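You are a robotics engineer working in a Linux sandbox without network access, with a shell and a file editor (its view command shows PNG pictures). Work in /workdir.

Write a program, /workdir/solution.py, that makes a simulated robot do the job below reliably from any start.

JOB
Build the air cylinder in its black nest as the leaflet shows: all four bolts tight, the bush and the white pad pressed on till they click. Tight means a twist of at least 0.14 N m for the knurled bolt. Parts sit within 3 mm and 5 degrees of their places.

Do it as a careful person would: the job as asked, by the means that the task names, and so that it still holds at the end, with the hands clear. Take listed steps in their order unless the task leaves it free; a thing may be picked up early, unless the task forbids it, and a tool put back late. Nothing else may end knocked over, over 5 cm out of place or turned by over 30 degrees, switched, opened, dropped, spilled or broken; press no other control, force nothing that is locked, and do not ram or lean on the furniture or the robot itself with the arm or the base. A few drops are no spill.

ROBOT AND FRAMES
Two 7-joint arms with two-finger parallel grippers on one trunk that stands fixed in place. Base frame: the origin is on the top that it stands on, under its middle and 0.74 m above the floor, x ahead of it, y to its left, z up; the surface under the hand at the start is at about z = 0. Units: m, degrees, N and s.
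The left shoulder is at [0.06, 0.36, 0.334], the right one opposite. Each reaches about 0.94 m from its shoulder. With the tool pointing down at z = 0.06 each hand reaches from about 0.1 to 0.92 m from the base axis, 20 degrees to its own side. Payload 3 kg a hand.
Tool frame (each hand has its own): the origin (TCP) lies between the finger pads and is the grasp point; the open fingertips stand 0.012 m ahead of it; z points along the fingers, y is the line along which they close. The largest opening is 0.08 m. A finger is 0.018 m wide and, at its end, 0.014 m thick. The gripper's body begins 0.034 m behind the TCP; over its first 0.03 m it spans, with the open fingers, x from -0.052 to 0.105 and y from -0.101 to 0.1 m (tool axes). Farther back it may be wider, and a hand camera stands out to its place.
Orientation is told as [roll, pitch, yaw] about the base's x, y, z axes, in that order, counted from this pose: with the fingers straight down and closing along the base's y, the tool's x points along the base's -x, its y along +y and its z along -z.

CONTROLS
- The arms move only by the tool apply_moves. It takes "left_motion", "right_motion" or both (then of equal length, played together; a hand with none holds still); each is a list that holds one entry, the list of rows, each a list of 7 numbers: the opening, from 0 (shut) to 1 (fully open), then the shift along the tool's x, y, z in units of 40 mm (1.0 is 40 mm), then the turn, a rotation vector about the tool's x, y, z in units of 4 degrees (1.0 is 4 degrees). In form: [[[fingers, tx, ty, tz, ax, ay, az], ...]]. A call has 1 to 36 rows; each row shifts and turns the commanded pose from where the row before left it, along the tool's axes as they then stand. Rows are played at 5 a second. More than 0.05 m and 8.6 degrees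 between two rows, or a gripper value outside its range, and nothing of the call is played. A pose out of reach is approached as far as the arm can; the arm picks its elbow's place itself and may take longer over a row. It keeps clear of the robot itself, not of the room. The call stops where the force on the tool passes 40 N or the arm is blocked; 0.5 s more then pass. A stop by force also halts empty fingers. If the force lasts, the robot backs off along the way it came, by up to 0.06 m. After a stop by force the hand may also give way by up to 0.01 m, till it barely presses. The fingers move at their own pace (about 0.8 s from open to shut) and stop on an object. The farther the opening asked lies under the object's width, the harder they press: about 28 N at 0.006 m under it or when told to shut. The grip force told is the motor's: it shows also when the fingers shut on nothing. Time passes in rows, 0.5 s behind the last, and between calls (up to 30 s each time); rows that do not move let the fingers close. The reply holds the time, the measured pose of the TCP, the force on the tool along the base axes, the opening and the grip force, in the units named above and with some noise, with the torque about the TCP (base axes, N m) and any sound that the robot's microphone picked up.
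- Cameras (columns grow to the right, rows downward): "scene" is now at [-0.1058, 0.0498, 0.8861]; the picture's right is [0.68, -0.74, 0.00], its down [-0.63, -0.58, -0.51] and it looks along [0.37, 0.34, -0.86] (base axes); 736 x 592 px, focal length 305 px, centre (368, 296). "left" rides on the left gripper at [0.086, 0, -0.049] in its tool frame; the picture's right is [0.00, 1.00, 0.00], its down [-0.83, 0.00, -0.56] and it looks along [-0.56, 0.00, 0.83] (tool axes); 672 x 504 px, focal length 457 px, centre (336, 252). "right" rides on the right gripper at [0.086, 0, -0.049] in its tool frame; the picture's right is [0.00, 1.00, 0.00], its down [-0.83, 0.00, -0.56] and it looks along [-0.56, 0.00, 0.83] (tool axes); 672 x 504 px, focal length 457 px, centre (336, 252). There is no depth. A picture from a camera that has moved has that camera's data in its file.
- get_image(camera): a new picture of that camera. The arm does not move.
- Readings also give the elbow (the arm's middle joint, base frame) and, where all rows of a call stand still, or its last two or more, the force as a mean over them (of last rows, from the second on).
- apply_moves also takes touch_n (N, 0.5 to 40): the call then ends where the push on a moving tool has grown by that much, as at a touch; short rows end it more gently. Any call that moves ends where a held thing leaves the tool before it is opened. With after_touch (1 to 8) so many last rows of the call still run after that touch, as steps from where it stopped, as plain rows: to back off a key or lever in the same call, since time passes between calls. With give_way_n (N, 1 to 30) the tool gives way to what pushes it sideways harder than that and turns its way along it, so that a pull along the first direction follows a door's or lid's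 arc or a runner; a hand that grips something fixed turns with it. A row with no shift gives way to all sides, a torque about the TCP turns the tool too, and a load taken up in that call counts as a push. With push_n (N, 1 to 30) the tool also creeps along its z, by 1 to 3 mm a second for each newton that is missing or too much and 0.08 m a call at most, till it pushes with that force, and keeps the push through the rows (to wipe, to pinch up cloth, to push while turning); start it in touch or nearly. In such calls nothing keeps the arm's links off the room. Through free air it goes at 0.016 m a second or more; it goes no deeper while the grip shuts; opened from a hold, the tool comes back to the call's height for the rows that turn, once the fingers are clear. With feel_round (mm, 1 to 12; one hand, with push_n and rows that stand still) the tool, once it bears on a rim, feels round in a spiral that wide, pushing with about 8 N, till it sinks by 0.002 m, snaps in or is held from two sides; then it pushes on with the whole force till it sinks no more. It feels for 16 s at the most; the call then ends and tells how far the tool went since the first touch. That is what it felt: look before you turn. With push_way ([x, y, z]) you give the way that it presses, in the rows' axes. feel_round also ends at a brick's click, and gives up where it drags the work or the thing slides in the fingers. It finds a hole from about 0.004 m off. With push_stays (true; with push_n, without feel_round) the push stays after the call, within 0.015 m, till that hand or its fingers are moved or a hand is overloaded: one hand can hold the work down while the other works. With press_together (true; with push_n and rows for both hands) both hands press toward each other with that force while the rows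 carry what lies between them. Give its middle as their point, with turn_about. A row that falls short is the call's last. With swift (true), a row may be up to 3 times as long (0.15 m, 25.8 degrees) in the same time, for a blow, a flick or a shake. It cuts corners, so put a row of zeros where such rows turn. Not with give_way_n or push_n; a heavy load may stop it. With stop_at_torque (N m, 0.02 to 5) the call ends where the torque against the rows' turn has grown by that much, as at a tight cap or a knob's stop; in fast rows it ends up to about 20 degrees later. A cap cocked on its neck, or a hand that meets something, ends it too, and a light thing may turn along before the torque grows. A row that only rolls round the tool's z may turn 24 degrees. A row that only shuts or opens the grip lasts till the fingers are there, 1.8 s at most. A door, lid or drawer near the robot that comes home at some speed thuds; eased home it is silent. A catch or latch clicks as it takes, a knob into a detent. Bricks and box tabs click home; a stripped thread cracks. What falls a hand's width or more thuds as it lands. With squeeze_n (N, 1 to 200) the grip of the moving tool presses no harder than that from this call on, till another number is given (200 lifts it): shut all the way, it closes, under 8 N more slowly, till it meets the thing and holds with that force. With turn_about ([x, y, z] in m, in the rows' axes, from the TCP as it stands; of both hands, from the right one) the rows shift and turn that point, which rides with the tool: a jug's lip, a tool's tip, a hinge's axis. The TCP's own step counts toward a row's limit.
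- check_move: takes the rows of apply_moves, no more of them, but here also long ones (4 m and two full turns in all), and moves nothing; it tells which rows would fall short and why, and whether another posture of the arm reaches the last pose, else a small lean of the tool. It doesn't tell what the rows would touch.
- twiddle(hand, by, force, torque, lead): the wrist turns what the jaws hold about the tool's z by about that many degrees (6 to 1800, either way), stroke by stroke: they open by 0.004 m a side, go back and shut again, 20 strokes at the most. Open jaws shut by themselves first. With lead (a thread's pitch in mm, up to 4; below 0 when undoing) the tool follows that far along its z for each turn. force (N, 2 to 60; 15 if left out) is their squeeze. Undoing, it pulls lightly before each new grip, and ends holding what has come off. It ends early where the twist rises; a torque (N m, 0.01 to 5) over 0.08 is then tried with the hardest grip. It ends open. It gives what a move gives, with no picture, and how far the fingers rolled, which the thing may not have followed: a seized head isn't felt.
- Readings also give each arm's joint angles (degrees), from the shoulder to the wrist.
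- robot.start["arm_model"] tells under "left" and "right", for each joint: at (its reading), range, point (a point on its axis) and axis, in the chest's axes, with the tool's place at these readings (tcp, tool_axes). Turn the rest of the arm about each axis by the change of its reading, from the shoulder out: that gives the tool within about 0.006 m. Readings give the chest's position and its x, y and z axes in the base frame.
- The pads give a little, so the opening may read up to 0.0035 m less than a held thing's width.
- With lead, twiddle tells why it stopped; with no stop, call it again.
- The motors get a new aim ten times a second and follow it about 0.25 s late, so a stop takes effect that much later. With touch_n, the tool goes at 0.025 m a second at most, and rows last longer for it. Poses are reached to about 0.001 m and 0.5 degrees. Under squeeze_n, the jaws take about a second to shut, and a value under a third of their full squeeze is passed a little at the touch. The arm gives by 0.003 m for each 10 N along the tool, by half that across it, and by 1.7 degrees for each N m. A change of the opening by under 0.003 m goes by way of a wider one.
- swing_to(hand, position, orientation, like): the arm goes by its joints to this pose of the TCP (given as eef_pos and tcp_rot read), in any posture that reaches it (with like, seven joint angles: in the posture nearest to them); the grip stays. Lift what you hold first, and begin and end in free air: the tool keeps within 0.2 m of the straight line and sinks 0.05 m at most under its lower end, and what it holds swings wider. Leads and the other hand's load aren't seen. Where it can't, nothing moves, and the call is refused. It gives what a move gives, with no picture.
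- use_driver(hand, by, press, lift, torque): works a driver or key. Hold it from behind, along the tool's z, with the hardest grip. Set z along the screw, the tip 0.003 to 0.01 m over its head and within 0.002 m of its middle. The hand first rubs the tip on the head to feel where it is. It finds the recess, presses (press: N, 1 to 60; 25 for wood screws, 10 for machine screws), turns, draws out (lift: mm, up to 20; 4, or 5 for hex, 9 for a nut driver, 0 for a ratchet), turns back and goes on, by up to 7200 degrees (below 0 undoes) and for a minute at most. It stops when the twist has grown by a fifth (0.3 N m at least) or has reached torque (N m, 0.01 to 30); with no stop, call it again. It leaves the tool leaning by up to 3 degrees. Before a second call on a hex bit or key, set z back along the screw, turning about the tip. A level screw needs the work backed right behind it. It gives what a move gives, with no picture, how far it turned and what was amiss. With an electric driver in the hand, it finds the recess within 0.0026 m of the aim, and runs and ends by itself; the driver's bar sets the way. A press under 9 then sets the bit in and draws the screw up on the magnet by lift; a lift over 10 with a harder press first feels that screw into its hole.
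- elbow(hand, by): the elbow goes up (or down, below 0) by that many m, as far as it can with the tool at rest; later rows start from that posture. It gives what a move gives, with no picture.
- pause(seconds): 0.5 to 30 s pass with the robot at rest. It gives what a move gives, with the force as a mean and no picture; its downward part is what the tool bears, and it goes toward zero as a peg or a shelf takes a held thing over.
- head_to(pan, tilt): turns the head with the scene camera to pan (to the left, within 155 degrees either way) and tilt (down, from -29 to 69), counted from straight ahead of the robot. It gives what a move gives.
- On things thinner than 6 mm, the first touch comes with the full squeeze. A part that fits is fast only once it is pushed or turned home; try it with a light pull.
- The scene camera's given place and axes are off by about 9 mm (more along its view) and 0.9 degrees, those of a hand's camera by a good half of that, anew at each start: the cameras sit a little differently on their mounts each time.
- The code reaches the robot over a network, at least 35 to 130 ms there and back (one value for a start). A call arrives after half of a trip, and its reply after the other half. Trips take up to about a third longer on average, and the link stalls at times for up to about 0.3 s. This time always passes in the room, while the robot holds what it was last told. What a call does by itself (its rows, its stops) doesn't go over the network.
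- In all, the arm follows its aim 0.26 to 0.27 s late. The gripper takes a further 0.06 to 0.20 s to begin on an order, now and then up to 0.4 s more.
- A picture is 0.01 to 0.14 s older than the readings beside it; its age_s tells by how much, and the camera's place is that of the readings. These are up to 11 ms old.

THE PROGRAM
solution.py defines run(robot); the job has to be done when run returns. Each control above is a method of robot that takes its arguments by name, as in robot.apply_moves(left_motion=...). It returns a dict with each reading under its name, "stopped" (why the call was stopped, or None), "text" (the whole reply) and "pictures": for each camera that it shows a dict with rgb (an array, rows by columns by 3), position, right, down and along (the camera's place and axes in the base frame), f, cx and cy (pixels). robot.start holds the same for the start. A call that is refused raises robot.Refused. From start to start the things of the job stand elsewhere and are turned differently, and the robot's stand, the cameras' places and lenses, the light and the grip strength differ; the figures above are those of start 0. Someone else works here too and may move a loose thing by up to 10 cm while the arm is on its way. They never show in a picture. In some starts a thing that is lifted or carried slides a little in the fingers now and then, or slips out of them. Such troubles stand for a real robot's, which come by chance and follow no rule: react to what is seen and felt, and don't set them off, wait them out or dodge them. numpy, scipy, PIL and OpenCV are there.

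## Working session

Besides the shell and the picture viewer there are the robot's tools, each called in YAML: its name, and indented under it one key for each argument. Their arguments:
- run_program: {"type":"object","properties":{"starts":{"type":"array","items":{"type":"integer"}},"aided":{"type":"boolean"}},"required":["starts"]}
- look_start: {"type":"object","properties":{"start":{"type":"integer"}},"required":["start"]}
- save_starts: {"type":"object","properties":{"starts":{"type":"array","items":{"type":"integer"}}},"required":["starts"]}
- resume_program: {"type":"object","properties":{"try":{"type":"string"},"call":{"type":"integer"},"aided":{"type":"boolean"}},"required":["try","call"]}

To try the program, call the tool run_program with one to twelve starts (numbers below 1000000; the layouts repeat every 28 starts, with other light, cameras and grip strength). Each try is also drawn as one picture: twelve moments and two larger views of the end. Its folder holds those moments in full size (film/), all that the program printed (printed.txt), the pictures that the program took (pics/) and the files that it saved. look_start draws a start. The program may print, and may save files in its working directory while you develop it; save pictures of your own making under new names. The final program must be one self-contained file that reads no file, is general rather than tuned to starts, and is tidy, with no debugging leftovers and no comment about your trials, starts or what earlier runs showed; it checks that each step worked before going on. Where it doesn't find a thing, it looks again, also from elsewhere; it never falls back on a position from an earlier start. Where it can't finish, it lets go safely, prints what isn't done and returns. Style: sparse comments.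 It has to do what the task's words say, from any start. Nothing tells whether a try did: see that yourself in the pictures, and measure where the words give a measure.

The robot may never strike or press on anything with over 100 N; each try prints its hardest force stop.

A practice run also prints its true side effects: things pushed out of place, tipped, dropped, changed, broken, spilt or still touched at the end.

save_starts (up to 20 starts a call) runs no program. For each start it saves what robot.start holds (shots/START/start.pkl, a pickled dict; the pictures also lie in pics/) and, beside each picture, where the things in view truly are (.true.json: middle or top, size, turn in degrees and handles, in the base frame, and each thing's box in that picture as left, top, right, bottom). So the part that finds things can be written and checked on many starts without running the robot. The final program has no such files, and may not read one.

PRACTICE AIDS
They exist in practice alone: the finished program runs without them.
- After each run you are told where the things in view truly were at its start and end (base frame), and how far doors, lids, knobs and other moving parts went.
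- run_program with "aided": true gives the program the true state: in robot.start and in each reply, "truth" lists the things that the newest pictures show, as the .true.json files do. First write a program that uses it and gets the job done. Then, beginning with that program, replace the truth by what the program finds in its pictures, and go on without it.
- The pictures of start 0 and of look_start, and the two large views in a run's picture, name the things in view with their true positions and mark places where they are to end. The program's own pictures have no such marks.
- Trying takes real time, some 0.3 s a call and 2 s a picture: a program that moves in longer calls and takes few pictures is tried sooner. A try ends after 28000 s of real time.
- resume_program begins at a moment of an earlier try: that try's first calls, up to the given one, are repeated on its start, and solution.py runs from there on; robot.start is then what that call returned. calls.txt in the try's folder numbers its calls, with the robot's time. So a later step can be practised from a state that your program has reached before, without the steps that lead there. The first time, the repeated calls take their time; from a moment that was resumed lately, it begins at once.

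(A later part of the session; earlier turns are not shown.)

```bash
cd /workdir; ls; wc -l src/*.py; awk 'length>120' src/*.py; cat dev/mk.sh
```

```text
__pycache__
data
dev
log.txt
pics
rec.pkl
runs
shots
solution.py
src
start0
    83 src/00_head.py
   118 src/10_kin.py
   145 src/20_room.py
   240 src/30_shapes.py
   296 src/40_view.py
   269 src/50_find.py
   395 src/60_plan.py
   186 src/70_arm.py
   747 src/80_job.py
  2479 total
#!/bin/bash
# mk.sh [until] [resume_dir step] ; mk.sh final
cd /workdir
if [ "$1" = final ]; then cat src/*.py > solution.py; else
{ cat src/*.py dev/hook.py; echo "UNTIL = ${1:-99}"; if [ -n "$2" ]; then echo "RESUME = ('$2', $3)"; else echo "RESUME = None"; fi; [ -n "$4" ] && cat $4; } > solution.py; fi
python -m pyflakes solution.py 2>/dev/null | grep -v -E "redefinition|os'"; python -m py_compile solution.py
```

```bash
cd /workdir; cat src/80_job.py | head -520
```

```text
# ---------------------------------------------------------------- the job

@dataclass
class Step:
    """A part, the built thing that it is aimed at, and heights of its foot in mm:
    where it first meets the work, where the hand lets go, and where it ends."""
    kind: str
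    guide: str
    meets: float
    release: float
    seat: float
    corner: int = None

    @property
    def name(self):
        return self.kind if self.corner is None else f"{self.kind} {self.corner + 1}"

    @property
    def falls(self):
        return self.release > self.seat

    @property
    def clicks(self):
        return self.kind in ("bush", "pad")

    @property
    def offset(self):
        return np.zeros(3) if self.corner is None else vec(BOLT_HOLES[self.corner], 0) * MM

    def is_seated(self, part, seat):
        """Whether a part is in its place, or needs no more than a push to be."""
        height, tilt = (5 * MM, 16) if self.clicks or self.kind == "cushion ring" else (3.5 * MM, 8)
        off, turn = part.middle - seat.middle, wrap(part.yaw - seat.yaw, seat.symmetry or 1)
        return norm(off[:2]) < 5 * MM and abs(off[2]) < height and part.tilt < tilt and abs(turn) < 5


STEPS = [
    Step("rear head", "nest", 18, 8, 8),
    Step("cushion ring", "rear head", 30, 28.6, 22),
    Step("barrel", "rear head", 32, 26, 26),
    Step("piston", "barrel", 96, 32, 32),
    Step("magnet ring", "piston", 144, 110, 46),
    Step("spring", "piston", 144, 84, 55),
    Step("front head", "barrel", 144, 90, 90),
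    Step("bush", "piston", 144, 100, 100),
    *[Step("bolt", "front head", 112, 24, 24, corner) for corner in range(4)],
    Step("wiper ring", "front head", 144, 132, 121),
    Step("pad", "front head", 144, 132, 132),
]
IN_BARREL = {"magnet ring": "black", "spring": "green"}
BUSH_HELD_SIDEWAYS = 112
ATTEMPTS = 16
FAINTLY_SEEN, SEEN, PLAINLY_SEEN = 0.18, 0.24, 0.36

# A bolt's foot when it is home, its turn on the way there, and twists in N m: to run it down, then to tighten it.
BOLT_HOME, BOLT_TURN = 18 * MM, 2160
RUN_DOWN_TWIST, TIGHT_TWISTS = 0.1, (0.21, 0.21, 0.19, 0.18, 0.17, 0.16, 0.15, 0.15)


class Job:
    def __init__(self, robot):
        self.readings = dict(robot.start, catches=0)
        self.arms = {hand: Arm(robot, hand, self.readings) for hand in HANDS}
        front = max((arm.balls() @ (1, 0, 0, 1)).max() for arm in self.arms.values())
        self.base = Room(1.0, front + 0.02, blocks=(block((0.55, 0), LEAFLET_HEIGHT + 0.02, (0.3, 1)),))
        self.fixtures, self.loose, self.lost, self.built = [], [], [], {}
        self.reachable, self.taken, self.tries, self.turned = set(), None, Counter(), Counter()

    # ------------------------------------------------------------ getting about and looking

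    def others(self, *without):
        return [thing for thing in (*self.fixtures, *self.loose, *self.built.values()) if thing not in without]

    def other_arm(self, hand):
        return self.arms[HANDS[hand == "left"]]

    def room(self, hand, *without, other_posture=PARKED):
        balls = np.c_[arm_balls(self.other_arm(hand).hand, other_posture), ARM_R + 0.01]
        blocks = blocks_of(self.others(*without))
        caution = min(sum(len(arm.shunned) for arm in self.arms.values()), 2) * 1.5 * MM
        blocks += [zone + block((0, 0), caution, radius=caution) for zone in FOOT_ZONES]
        return replace(self.base.including(blocks), balls=np.vstack([MAST, balls]), shunned=self.arms[hand].shunned)

    def swing(self, hand, posture):
        arm, other = self.arms[hand], self.other_arm(hand)
        if np.abs(other.q - PARKED).max() > 6:
            other.swing(PARKED, self.room(other.hand, other_posture=arm.q))
        arm.swing(posture, self.room(hand))

    def miss(self, part):
        if part in self.loose:
            self.loose.remove(part)
            self.lost.append(part)

    def look(self, hand):
        """A picture. Parts that it shows to have left their places are noted as lost."""
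        arm = self.arms[hand]
        view = arm.picture(np.vstack([MAST, self.other_arm(hand).balls()]))
        for part in list(self.loose):
            if is_gone(part, view, self.others(part) + ([arm.load] if arm.held else [])):
                self.miss(part)
        return view

    def viewpoint(self, hand, eye, yaw, pitch):
        """The cost of bringing the camera to a place, and the posture for it."""
        room, axes = self.room(hand), tool_axes(yaw, pitch)
        at, balls = eye - axes @ CAMERA_AT, hand_balls(hand, FULL_OPENING)
        q = postures(hand, at, axes, 4.0)
        if not len(q) or room.gap(placed(balls, at, axes), balls[:, 3]) < 0.02:
            return np.inf, None
        cost = strain(q) + room.dislike(hand, q) + crowding(room.spare(hand, q), 0.02)
        cost += norm(q - self.arms[hand].q) / 90
        return cost.min(), q[cost.argmin()]

    def views_from(self, hand, places):
        """Pictures from those of the camera places (x, y, z, yaw, pitch) that the arm reaches."""
        views = []
        for *eye, yaw, pitch in places:
            cost, posture = self.viewpoint(hand, eye, yaw, pitch)
            if np.isfinite(cost):
                with suppress(Trouble):
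                    self.swing(hand, posture)
                    views.append(self.look(hand))
        return views

    def views_of(self, point, count, distance):
        """Pictures of a point from above and from several sides."""
        def cost(hand, place):
            is_parked = self.arms[hand].at[2] > 0.6
            return self.viewpoint(hand, place[:3], *place[3:])[0] + 1.5 * is_parked + 6 * (place[4] != 34)

        places = [vec(point - distance * (tool_axes(yaw, pitch) @ CAMERA_AXES)[:, 2], yaw, pitch)
                  for yaw in range(-180, 180, 30) for pitch in (8, 34, 54)]
        views = []
        for _ in range(count):
            hand, place = min(itertools.product(HANDS, places), key=lambda option: cost(*option))
            self.arms[hand].grip(FULL_OPENING)
            views += self.views_from(hand, [place])
            places = [other for other in places if norm((other - place)[:3]) > 0.3 * distance]
        return views

    def survey(self):
        for arm in self.arms.values():
            arm.go(arm.at + vec(-0.3 * max(arm.at[0] - 0.4, 0), 0, 0.1))
        views = self.views_from("left", [(0.28, 0.32, 0.48, 0, 34)])
        self.base.left_wall = (self.arms["left"].balls() @ (0, 1, 0, 1)).max()
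        for x, yaw, pitch in (0.34, -60, 5), (0.3, 20, 24), (0.25, 0, 34):
            self.base.left_wall = wall = max(table_edge(views) - 0.01, self.base.left_wall)
            views += self.views_from("left", [(x, wall - 0.165, 0.45, yaw, pitch)])
        views += self.views_from("left", [(0.37, wall - 0.36, 0.44, 0, 44), (0.34, wall - 0.56, 0.42, 60, 5),
                                          (0.25, 0.12, 0.48, 0, 34)])
        views += self.views_from("right", [(0.3, -0.42, 0.5, 0, 34), (0.25, -0.1, 0.48, 0, 34),
                                           (0.32, 0.2, 0.48, 0, 34), (0.34, 0.22, 0.42, -40, 5),
                                           (0.39, 0.1, 0.44, 20, 44), (0.36, 0, 0.42, 70, 5)])
        calibrate(views, [arm.lens for arm in self.arms.values()])
        for y in (wall - 0.3, wall - 0.55, None):
            try:
                return self.identify(views)
            except Missing:
                if y is None:
                    raise
                views += self.views_of(vec(0.3, y, 0), 4, 0.48)

    def identify(self, views):
        def find(kind, xs, least_y, count=1):
            found = candidates(kind, views, xs, (least_y, wall), leaflets, things, count + 8)
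            if len(found) < count or found[count - 1][0] < 0.01:
                raise Missing(f"the {kind} is nowhere to be seen")
            return [thing for _, thing in found[:count]]

        wall, leaflets, things = table_edge(views) + 2 * MM, [], []
        nest, = find("nest", (0.05, 0.6), -0.3)
        leaflets, things = find("leaflet", (0.3, 0.65), nest.at[1] - 0.35), [nest]
        for kind in list(LOOKS)[2:]:
            things += find(kind, (0.02, 0.62), nest.at[1] - 0.52, sum(step.kind == kind for step in STEPS))
        bolts = np.array([thing.at for thing in things if thing.kind == "bolt"])
        row = np.linalg.svd(bolts - bolts.mean(0))[2][0]
        self.fixtures = [standing("bolt block", bolts.mean(0), np.degrees(np.arctan2(row[1], row[0])))]
        self.built, self.loose = {"nest": nest}, things[1:]
        self.base = Room(wall, leaflets[0].at[0] + LEAFLET_DEPTH, leaflets)
        self.base.clutter = clutter_field(clutter_heights(views, replace(self.room("left"), balls=MAST)))

    def is_in_barrel(self, part):
        """Whether a part shows in its place there, seen from straight above."""
        mouth = self.built["barrel"].top
        views = self.views_of(mouth, 1, 0.2)
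        share = colour_share(views, IN_BARREL[part.kind], mouth + MM * grid((-11, 11), (-11, 11), 0.5)).mean()
        return share > 0.15 and self.locate(part, views[0], 3 * MM)

    def search(self, part, step):
        """Looks for a lost part near where it was, then all over the table. What was on the rod cannot be far."""
        room = self.base.including(ARM_FEET + blocks_of(self.others()))
        seat, is_due, sinks = self.place_of(step, step.seat), part.kind == step.kind, part.kind in IN_BARREL
        if is_due and sinks and self.is_in_barrel(seat):
            return seat
        seek = partial(sighting, part.kind, room=room, others=self.others(), seats=[seat] * (is_due and not sinks))
        table = [vec(x, y, 0) for y in np.arange(room.left_wall - 0.14, -0.45, -0.26) for x in (0.2, 0.42)]
        likeliest, most = None, SEEN
        for centre in part.middle * (1, 1, 0), *sorted(table, key=lambda place: norm(place - part.middle)):
            found, contrast = seek(self.views_of(centre, 3, 0.33), centre, 0.23)
            if contrast > SEEN and (contrast < PLAINLY_SEEN or norm((found.middle - centre)[:2]) > 0.1):
                found, contrast = seek(self.views_of(found.middle, 3, 0.26), found.middle, 0.03 + found.size)
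            if contrast > (SEEN + PLAINLY_SEEN) / 2:
                return found
            if sinks and norm((part.middle - seat.middle)[:2]) < 3 * MM and part.floor < 0.14:
                return seat
            if contrast > most and room.gap(found.middle[None], 0) > 0:
                likeliest, most = found, contrast
        if not likeliest:
            raise Missing(f"the {part.kind} is nowhere to be seen")
        return likeliest

    def recover(self, part, step):
        found, seat = self.search(part, step), self.place_of(step, step.seat)
        self.lost.remove(part)
        if part.kind != step.kind or not step.is_seated(found, seat):
            self.loose.append(found)
        elif step.kind == "cushion ring":
            self.reseat(step)
        else:
            self.built[step.name] = seat.shifted((found.at - seat.at) * (1, 1, 0))

    # ------------------------------------------------------------ planning

    def place_of(self, step, height):
        guide, square = self.built[step.guide], self.built.get("rear head", self.built["nest"])
        return standing(step.kind, guide.top + guide.axes @ step.offset, square.yaw, height * MM)

    def work(self, *without):
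        return blocks_of(built for built in self.built.values() if built not in without)

    def goal(self, step):
        top = max(built.top[2] for built in self.built.values())
        return Site(self.place_of(step, step.release), tuple(top - step.release * MM + vec(0.035, 0.015)), self.work())

    def planner(self, *without):
        return Planner({hand: self.room(hand, *without, *self.built.values()) for hand in HANDS}, self.work())

    def movable(self):
        return [part for part in self.loose if part.kind != "bolt"]

    def spots(self, part, tilts=None):
        room = replace(self.room("left", part), balls=MAST)
        return free_spots(room, part, (self.built["nest"].at[1] - 0.33, room.left_wall), tilts or righting_tilts(part))

    def forestall(self, step):
        """A move that frees a later part before the bolts are used up, or before the growing work shuts it in."""
        for part in self.movable() if step.corner == 0 else ():
            if not any(self.planner(*self.movable()).lifts(part, COST_LIMIT)) and (move := self.extricate(part)):
                return move
        nest = self.built["nest"]
        for part in set(self.movable()) - self.reachable:
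            earlier = itertools.takewhile(lambda other: other.kind != part.kind, STEPS)
            work = [standing(other.kind, nest.at + other.offset, nest.yaw, other.seat * MM) for other in earlier]
            then = Planner(self.planner(*self.movable()).rooms, blocks_of([nest, *work]))
            if part.kind == step.kind or norm(part.at - nest.at) > 0.15 or any(then.lifts(part, 7)):
                self.reachable.add(part)
            elif move := self.planner(part).relay(part, [spot for spot in self.spots(part) if then.is_handy(spot, 3)]):
                return move
        return None

    def plan(self, step):
        """The next move: the part to its place, or to a better spot, or a part that is in the way to a free one."""
        goal, parts = self.goal(step), [part for part in self.loose if part.kind == step.kind]

        def best_move(part, limit, *without):
            ways = self.planner(part, *without)
            direct = ways.direct(part, goal, limit)
            if direct and (not part.is_fallen or part.kind == "spring"):
                limit = direct.cost - 0.5
            return ways.relay(part, self.spots(part), None if part.is_fallen else goal, limit) or direct

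        move = None
        for part in parts:
            move = best_move(part, move.cost if move else COST_LIMIT) or move
        part = move.take.site.thing if move else parts[0]
        move = (self.make_room(part, best_move(part, move.cost - 6 if move else COST_LIMIT, *self.movable())) or move
                or self.lay_elsewhere(part, goal) or self.extricate(part)
                or self.make_room(part, self.extricate(part, *self.movable())))
        if not move:
            self.tries["plan"] += 1
            self.miss(part)
            self.start_afresh()
            raise (Trouble if self.tries["plan"] < 3 else Missing)(f"no arm gets at the {step.kind}")
        return move

    def make_room(self, part, wanted):
        """A move that takes another part out of the way of the wanted one."""
        def gap(thing):
            return min(stance.gap(thing) for stance in (wanted.take, wanted.put) if stance)

        for other in sorted(self.movable(), key=gap) if wanted else ():
            if other is not part and gap(other) < 0.012:
                if move := self.planner(other).relay(other, [spot for spot in self.spots(other) if gap(spot) > 0.025]):
                    return move
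        return None

    def lay_elsewhere(self, part, goal):
        """A move that takes a fallen part, as it lies, to where it can be righted."""
        spots = self.spots(part, [LYING_TILT[part.kind]]) if part.is_fallen else []
        return self.planner(part).relay(part, spots, None if righting_tilts(part) else goal)

    def extricate(self, part, *without):
        """A move that draws a part out of a tight place, with the fingers or with a bolt as a rake.
        Each time that this is needed again, it is another one."""
        def moves():
            for slide in ways.escapes(part):
                yield ways.draw(holds, slide)
                if bolts and (part.is_low or part.is_fallen):
                    bolt = min(bolts, key=lambda bolt: norm(bolt.at - part.at))
                    yield self.planner(part, bolt, *without).rake(part, slide, bolt, around)

        ways = self.planner(part, *without)
        holds, around = ways.holds(part), blocks_of(self.others(part, *without))
        bolts = [bolt for bolt in self.loose if bolt.kind == "bolt" and not bolt.is_fallen]
        return [None, *itertools.islice(filter(None, moves()), self.tries["draw"] % 5 + 1)][-1]

    def plan_held(self, arm, step, give_up):
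        """A stance for a part that is still in the hand: at its place if it is to go there, else at a free spot."""
        ways, grip = self.planner(), Grip(arm.held, arm.width)
        spots = [ways.site(spot, any_yaw=True) for spot in self.spots(self.taken)] or [ways.site(self.taken)]
        choices = [[self.goal(step)] * (arm.held.kind == step.kind), spots][::-1 if give_up else 1]
        lying = [ways.site(spot, any_yaw=True) for spot in self.spots(self.taken, [LYING_TILT[arm.held.kind]])]
        for sites in *choices, lying:
            if stance := ways.cheapest((arm.hand, grip, site) for site in sites):
                return stance
        raise Trouble(f"there is no place for the {arm.held.kind}")

    # ------------------------------------------------------------ handling

    def locate(self, thing, view, shift, others=(), least=SEEN):
        """Corrects a resting thing's place from a view; tells whether that shows it."""
        turn = min(0.1 / thing.size, 6) * bool(thing.symmetry)
        seen, contrast = fit(thing, [view], level(shift, turn), [*self.others(thing), *others])
        if contrast > least:
            thing.at, thing.axes = seen.at, seen.axes
        return contrast > least

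    def approach(self, stance):
        """Brings the fingers down around a loose part, aiming by sight."""
        arm, part = self.arms[stance.hand], stance.site.thing
        planned, low = replace(part), min(HOLDS[part.kind][0] * MM + 0.012, stance.rise)
        arm.grip(FULL_OPENING)
        self.swing(arm.hand, stance.posture)
        for height, shift, least in (low, 4 * MM, SEEN), (0, 2 * MM, FAINTLY_SEEN):
            view = self.look(arm.hand)
            if not self.locate(part, view, shift, least=least) and arm.opening:
                self.miss(part)
                self.tries["sight"] += 1
                arm.shunned += [arm.goal] * (self.tries["sight"] > 1)
            if self.lost:
                raise Trouble(f"the {self.lost[0].kind} is no longer where it was")
            turn = part.axes @ planned.axes.T
            at, axes = part.at + turn @ (stance.at - planned.at), turn @ stance.axes
            arm.opening = stance.grip.opening
            arm.go(vec(at[:2], arm.aim[2]), axes)
            if arm.go(at + height * UP, axes, touch_n=4) and (lag := arm.at[2] - at[2]) > 1.5 * MM > height:
                arm.go(at - lag * UP, axes, touch_n=4)
            if arm.at[2] > at[2] + 1.1 * height + (2 if arm.opening else 5) * MM:
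                if arm.touched:
                    self.miss(part)
                arm.fall_short()
        return arm, part, (stance.grip.pushed or stance.grip.held).carried(at, axes).in_tool(arm.at, arm.axes)

    def take(self, stance):
        arm, part, held = self.approach(stance)
        held.at[1] -= held.middle[1]
        arm.grip(0)
        if abs(arm.width + MM - stance.grip.width) > 3 * MM + 0.1 * stance.grip.width * part.is_fallen:
            self.miss(part)
            raise Trouble(f"the fingers did not get the {part.kind}")
        self.loose.remove(part)
        self.taken, arm.held, arm.held_width = part, held, arm.width
        arm.rise(speed=0.05)
        self.measure_held(arm, self.look(arm.hand))

    def draw(self, stance):
        arm, part, _ = self.approach(stance)
        start = arm.at
        if arm.opening:
            arm.grip(0)
            arm.go(arm.aim + MM * UP)
            arm.go(arm.aim + stance.site.slide, touch_n=6)
            self.let_go(arm)
        else:
            arm.push(4)
            height, count = arm.at[2], int(norm(stance.site.slide) / 0.025) + 1
            for at in np.linspace(arm.aim, arm.aim + stance.site.slide, count + 1)[1:]:
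                if arm.at[2] > height - 4 * MM:
                    arm.go(vec(at[:2], arm.aim[2]), speed=0.02, push_n=4, push_way=(-arm.aim_axes[2]).tolist())
        part.at = part.at + (arm.at - start) * (1, 1, 0)
        self.miss(part)
        arm.rise()

    def rake(self, part, stance):
        """Draws a part along with the held bolt, in short strokes that are each aimed by sight."""
        arm, bolt = self.arms[stance.hand], stance.site.thing
        goal = part.at + stance.site.slide
        self.swing(arm.hand, stance.posture)
        for _ in range(8):
            view = self.look(arm.hand)
            if not self.locate(part, view, 9 * MM, [self.measure_held(arm, view)]) or norm(goal - part.at) < 8 * MM:
                break
            way, length = unit(goal - part.at), min(norm(goal - part.at), 0.022)
            at, axes = self.pose_for(stance, behind(part, way, bolt.axes), 3)
            arm.go(vec(at[:2], arm.aim[2]), axes)
            arm.go(at, axes, touch_n=3)
            if arm.at[2] > at[2] + 5 * MM:
                break
            arm.go(arm.aim + (length + 3 * MM) * way, axes, touch_n=5)
            part.at = part.at + length * way
            arm.go(arm.aim + (2 * part.middle[2] + 8 * MM) * UP)
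        self.miss(part)
        arm.rise()

    def measure_held(self, arm, view):
        held = fit_held(arm.held.carried(view.tcp, view.tool), view, self.others())
        arm.held = held.in_tool(view.tcp, view.tool)
        return held

    def pose_for(self, stance, goal, slack=1):
        """The tool pose, near the present one, that has the held part at a goal."""
        arm, planned = self.arms[stance.hand], stance.grip.held
        if max(norm(arm.held.middle - planned.middle) / (6 * MM), norm(arm.held.axis - planned.axis) / 0.08) > slack:
            raise Trouble(f"the {goal.kind} has slid in the fingers")
        held = arm.held.carried(arm.aim, arm.aim_axes)
        upright = turn_onto(held.axis, goal.axis)
        yaw = Thing(goal.kind, held.at, upright @ held.axes).yaw
        axes = rz(wrap(goal.yaw - yaw, 90) * goal.shape.is_square) @ upright @ arm.aim_axes
        return goal.at - axes @ arm.held.at, axes

    def lower(self, arm, at, axes, ground):
        """Brings a held part to a pose over some ground. If it touches early, it may have slid down that far."""
        if arm.go(at, axes, touch_n=4.5):
            return
        slide = arm.load.floor - ground
        if arm.touched and slide < HOLDS[arm.held.kind][0] * MM:
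            arm.held = arm.load.shifted(-slide * UP).in_tool(arm.at, arm.axes)
        arm.shunned.append(arm.goal)
        raise Trouble(f"the {arm.held.kind} met something on its way down")

    def let_go(self, arm):
        arm.held = None
        arm.grip(arm.width + 0.008)

    def set_down(self, stance):
        arm, spot = self.arms[stance.hand], stance.grip.held.carried(stance.at, stance.axes)
        self.swing(arm.hand, stance.posture)
        self.measure_held(arm, self.look(arm.hand))
        at, axes = self.pose_for(stance, spot)
        arm.go(vec(at[:2], arm.aim[2]), axes)
        if spot.kind == "bolt" and not spot.is_fallen:
            arm.go(at + (SHAPES["bolt block"].height - spot.at[2] + 4 * MM) * UP, axes, touch_n=4)
            self.find_hole(arm)
            at, axes = vec(arm.aim[:2], at[2]), arm.aim_axes
        self.lower(arm, at + 8 * MM * UP, axes, spot.floor)
        arm.go(at - 6 * MM * UP, axes, speed=0.01, touch_n=3)
        self.let_go(arm)
        self.loose.append(spot)
        arm.rise()
        arm.grip(FULL_OPENING)
        if self.taken.is_fallen or spot.tilt or not self.locate(spot, self.look(arm.hand), 4 * MM):
            self.miss(spot)

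    def insert(self, step, stance):
        """Aims the held part by sight and lowers it to where it is let go."""
        arm = self.arms[stance.hand]
        self.swing(arm.hand, stance.posture)
        for above in (8, 4):
            view = self.look(arm.hand)
            self.locate(self.built[step.guide], view, 2 * MM, [self.measure_held(arm, view)])
            at, axes = self.pose_for(stance, self.place_of(step, step.meets + above))
            arm.go(vec(at[:2], max(arm.aim[2], at[2])), axes)
            self.lower(arm, at, axes, step.meets * MM)
        arm.clicked = False
        if step.kind == "bolt":
            self.find_hole(arm)
        for _ in range(4):
            drop = arm.load.at[2] - (step.release - 5 * (not step.falls)) * MM
            arm.go(arm.aim - max(drop, 0) * UP, speed=0.02, touch_n=6)
            if arm.clicked or arm.load.at[2] < (step.release + (5 if step.clicks else 2.2)) * MM:
                return arm
            self.measure_held(arm, self.look(arm.hand))
            if arm.load.tilt > 4 or norm((arm.load.middle - self.place_of(step, 0).at)[:2]) > 5 * MM:
                break
            arm.push(10, feel_round=3)
        raise Trouble(f"the {step.name} does not go in")

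    def find_hole(self, arm):
        """Feels for the hole with light touches of a bolt's tip, then brings the bolt's head over the tip."""
        start, axes = arm.aim, arm.aim_axes
        for aside in (0 * UP, *2.8 * MM * rz(np.arange(0, 360, 60))[:, 0], *5.5 * MM * rz(np.arange(0, 360, 30))[:, 0]):
            if aside.any():
                arm.go(vec(arm.aim[:2], start[2]), axes)
                arm.go(start + aside)
            arm.go(start + aside - 0.01 * UP, speed=0.01, touch_n=2.5)
            if arm.at[2] < start[2] - 7.5 * MM:
                tip = arm.held.at - aside @ axes
                turn = turn_onto(arm.held.axis, arm.held.top - tip)
                arm.held = Thing("bolt", tip, turn @ arm.held.axes)
                if aside.any():
                    arm.go(arm.aim + axes @ (tip - turn.T @ tip), axes @ turn.T)
                return
        raise Trouble("the bolt does not find its hole")

    def push_home(self, arm, step):
        for force in (10, 20) if step.clicks else (5,):
            if not arm.clicked:
                arm.push(force)

    def press(self, arm, step):
        """Presses a part home with the fingertips' lowest edge; tells whether that got down far enough."""
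        edge = vec(FINGER_END[0] * np.clip(-20 * arm.aim_axes[2, 0], -1, 1), 0, TIP)
        at = self.place_of(step, step.seat).top - arm.aim_axes @ edge
        arm.go(vec(arm.aim[:2], max(at[2] + 0.018, arm.aim[2])))
        arm.grip(0.013 if step.kind == "bush" else 0)
        arm.go(vec(at[:2], arm.aim[2]))
        arm.go(at - 5 * MM * UP, speed=0.008, touch_n=4)
        self.push_home(arm, step)
        return arm.at[2] < at[2] + 2 * MM
```

```bash
cd /workdir; sed -n 520,750p src/80_job.py
```

```text
        return arm.at[2] < at[2] + 2 * MM

    def put(self, step, stance):
        arm = self.insert(step, stance)
        if not step.falls and not arm.clicked:
            arm.push(10)
        if step.kind == "cushion ring":
            arm.go(arm.aim + 0.7 * MM * UP)
        self.let_go(arm)
        self.confirm(arm, step, step.kind != "cushion ring" or self.press(arm, step))

    def confirm(self, arm, step, home):
        """Takes the hand back and checks by sight that the part is in its place."""
        part = self.place_of(step, step.seat)
        self.lost.append(part)
        arm.rise()
        arm.grip(FULL_OPENING)
        if part.kind in IN_BARREL:
            seen = self.is_in_barrel(part)
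        else:
            seen = self.locate(part, self.look(arm.hand), 1.5 * MM, least=PLAINLY_SEEN if part.kind == "bolt" else SEEN)
        if not (home and seen):
            raise Trouble(f"the {step.name} is not seen in its place")
        self.lost.remove(part)
        self.built[step.name] = part

    def reseat(self, step):
        """Comes back to push a part home. Between the bolts, the bush has to be gripped for that."""
        gripped = step.kind == "bush" and "bolt 1" in self.built
        spins = range(0, 360, 90 if gripped else 10)
        site = replace(self.goal(step), work=self.work(self.built.get(step.name)), spins=spins)
        stance = self.planner().cheapest(itertools.product(HANDS, grips(site.thing), [site]))
        if not stance:
            raise Trouble(f"no arm can press the {step.name}")
        arm = self.arms[stance.hand]
        arm.grip(stance.grip.opening)
        self.swing(arm.hand, stance.posture)
        arm.clicked = False
        if gripped:
            if not arm.go(stance.at + 2 * MM * UP, touch_n=4):
                arm.fall_short()
            arm.grip(0)
            self.push_home(arm, step)
            self.let_go(arm)
        elif step.clicks:
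            self.press(arm, step)
        else:
            self.confirm(arm, step, self.press(arm, step))
        arm.rise()

    def line_up(self, head):
        """Turns the front head back if it has been knocked out of line with the rear one."""
        others, yaw = self.others(head), self.built["rear head"].yaw
        for _ in range(4):
            views = self.views_of(head.top, 1, 0.2)
            fits = [fit(head.moved(vec(0, 0, 0, turn * UP)), views, level(MM, 5), others) for turn in range(0, 90, 9)]
            error = wrap(yaw - max(fits, key=lambda pair: pair[1])[0].yaw, 90)
            head.axes = rz(yaw - error)
            if abs(error) < 2.5:
                return
            site = Site(head, (HOVER,), self.work(head), sweep=abs(error))
            if not (stance := self.planner().cheapest(itertools.product(HANDS, grips(head), [site]))):
                break
            arm = self.arms[stance.hand]
            arm.grip(FULL_OPENING)
            self.swing(arm.hand, stance.posture)
            if arm.go(stance.at, stance.axes, touch_n=4):
                arm.grip(0)
                arm.go(head.at + rz(error) @ (stance.at - head.at), rz(error) @ stance.axes)
                arm.grip(FULL_OPENING)
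            arm.rise()
        raise Trouble("the front head is out of line")

    def secure(self):
        """Presses the bush and the pad again while fewer of them are heard to have caught than are on."""
        steps = [step for step in STEPS if step.clicks and step.name in self.built]
        for step in steps[::-1] * 2:
            if self.readings["catches"] < len(steps):
                self.persist(self.reseat, step)
        if self.readings["catches"] < len(steps):
            print(f"Not certain: no click of the {' or the '.join(step.name for step in steps)} was heard")
        self.readings["catches"] = len(steps)

    # ------------------------------------------------------------ the bolts

    def reach_bolt(self, step, depth, sweeps):
        """Brings the open fingers around a bolt's head."""
        bolt = self.built[step.name]
        site = Site(standing("bolt", bolt.at, 0, BOLT_HOME), (0.04, 0.028), self.work(bolt))
        heading = self.built["front head"].yaw + np.degrees(np.arctan2(step.offset[1], step.offset[0]))
        stance = turning_stance(self.planner().rooms, site, heading, depth, sweeps)
        if not stance:
            raise Trouble(f"no arm can turn the {step.name}")
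        arm = self.arms[stance.hand]
        arm.grip(FULL_OPENING)
        self.swing(arm.hand, stance.posture)
        if not self.locate(bolt, self.look(arm.hand), 1.5 * MM):
            if not any(self.locate(bolt, view, 1.5 * MM) for view in self.views_of(bolt.top, 2, 0.2)):
                raise Trouble(f"the {step.name} is not seen in its place")
            self.swing(arm.hand, stance.posture)
        at = stance.at + (bolt.at - site.thing.at) * (1, 1, 0)
        arm.grip(stance.grip.opening)
        if not arm.go(at, stance.axes, touch_n=5):
            raise Trouble(f"the hand met something above the {step.name}")
        return arm, bolt, stance.site.sweep

    def run_down(self, step, short=0):
        """Screws a bolt in till it bears, or till it is so many degrees short of that."""
        arm, bolt, sweep = self.reach_bolt(step, 9 * MM, (50, 40, 30, 20))
        stops = 0
        while (left := BOLT_TURN - self.turned[step.name]) > (short + 2 * sweep if short else -720):
            count = 3 if left - short > 6 * sweep + 100 else 1
            angle, stopped = arm.stroke(bolt.at, sweep, 25, RUN_DOWN_TWIST, count)
            self.turned[step.name] += angle
            bolt.at[2] = BOLT_HOME + max(left - angle, 0) / 360 * MM
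            stops += stopped
            if stopped and (left < 400 or stops > 2):
                break
        arm.rise()

    def tighten(self, step, twists):
        """Tells how far the bolt turned before it took one of the twists."""
        arm, bolt, sweep = self.reach_bolt(step, 13 * MM, (20,))
        total = 0
        for twist in twists:
            angle, stopped = arm.stroke(bolt.at, sweep, 2.5, twist)
            total += angle
            if stopped:
                arm.rise()
                return total
        raise Trouble(f"the {step.name} does not get tight")

    def fasten(self, bolts):
        """Crosswise, with the first bolt held back so that the head stays level; then round till none yields."""
        for centred in self.built["piston"], self.built["bush"]:
            centred.at[:2] = self.built["front head"].at[:2]
        self.persist(self.run_down, bolts[0], 60)
        for step in (*bolts[1:], bolts[0]):
            self.persist(self.run_down, step)
        for twists in TIGHT_TWISTS, *[TIGHT_TWISTS[3:]] * 3:
            if max(self.persist(self.tighten, step, twists) for step in bolts) < 12:
                return

    # ------------------------------------------------------------ the steps

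    def retreat(self):
        """After a mishap the hand goes back up. It leaves behind what it has lost, or what has stuck fast."""
        for arm in self.arms.values():
            with suppress(Dropped):
                if arm.held and arm.width > arm.held_width - 3.5 * MM and (arm.rise(touch_n=10) or not arm.touched):
                    continue
            if arm.held:
                self.lost.append(arm.load)
            if not arm.opening:
                self.let_go(arm)
            arm.rise()

    def start_afresh(self):
        for arm in self.arms.values():
            arm.shunned.clear()

    def persist(self, action, *arguments):
        for attempt in range(ATTEMPTS):
            try:
                return action(*arguments)
            except Trouble as trouble:
                print(f"{trouble}")
                self.retreat()
                if attempt == ATTEMPTS - 1 or isinstance(trouble, Missing):
                    raise

    def advance(self, step):
        """Makes one move toward having the step's part in place."""
        self.tries["move"] += 1
        if self.tries["move"] > 2 * ATTEMPTS:
            raise Missing(f"the {step.name} cannot be brought to its place")
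        holder = next((arm for arm in self.arms.values() if arm.held), None)
        while self.lost and not holder:
            self.recover(self.lost[0], step)
        if step.name in self.built:
            return None
        parts = [self.taken] if holder else self.loose
        if any(part.kind == step.kind == "bush" and part.is_fallen for part in parts):
            step = replace(step, release=BUSH_HELD_SIDEWAYS)
        if holder:
            self.tries["put"] += 1
            stance = self.plan_held(holder, step, self.tries["put"] > 3)
        else:
            move, self.tries["put"] = self.forestall(step) or self.plan(step), 0
            self.tries["draw"] += bool(move.raked or not move.put)
            if not move.put:
                return self.draw(move.take)
            self.take(move.take)
            if move.raked:
                return self.rake(move.raked, move.put)
            stance = move.put
        return self.put(step, stance) if stance.site.thing.at[2] == step.release * MM else self.set_down(stance)

    def do(self, step):
        while step.name not in self.built:
            self.persist(self.advance, step)
        self.start_afresh()
        self.tries.clear()
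        if step.kind == "bush":
            self.persist(self.line_up, self.built["front head"])
        if step.corner == 3:
            self.fasten([other for other in STEPS if other.kind == "bolt"])
        if step.corner in (None, 3):
            self.secure()

    def finish(self):
        for arm in self.arms.values():
            with suppress(Trouble):
                if arm.held:
                    self.set_down(self.plan_held(arm, STEPS[0], True))
                self.swing(arm.hand, PARKED)


def run(robot):
    job, left = Job(robot), list(STEPS)
    try:
        job.survey()
        while left:
            job.do(left[0])
            left.pop(0)
    except Trouble as trouble:
        print(f"Not done, as {trouble}: {', '.join(step.name for step in left)}")
    job.finish()
```

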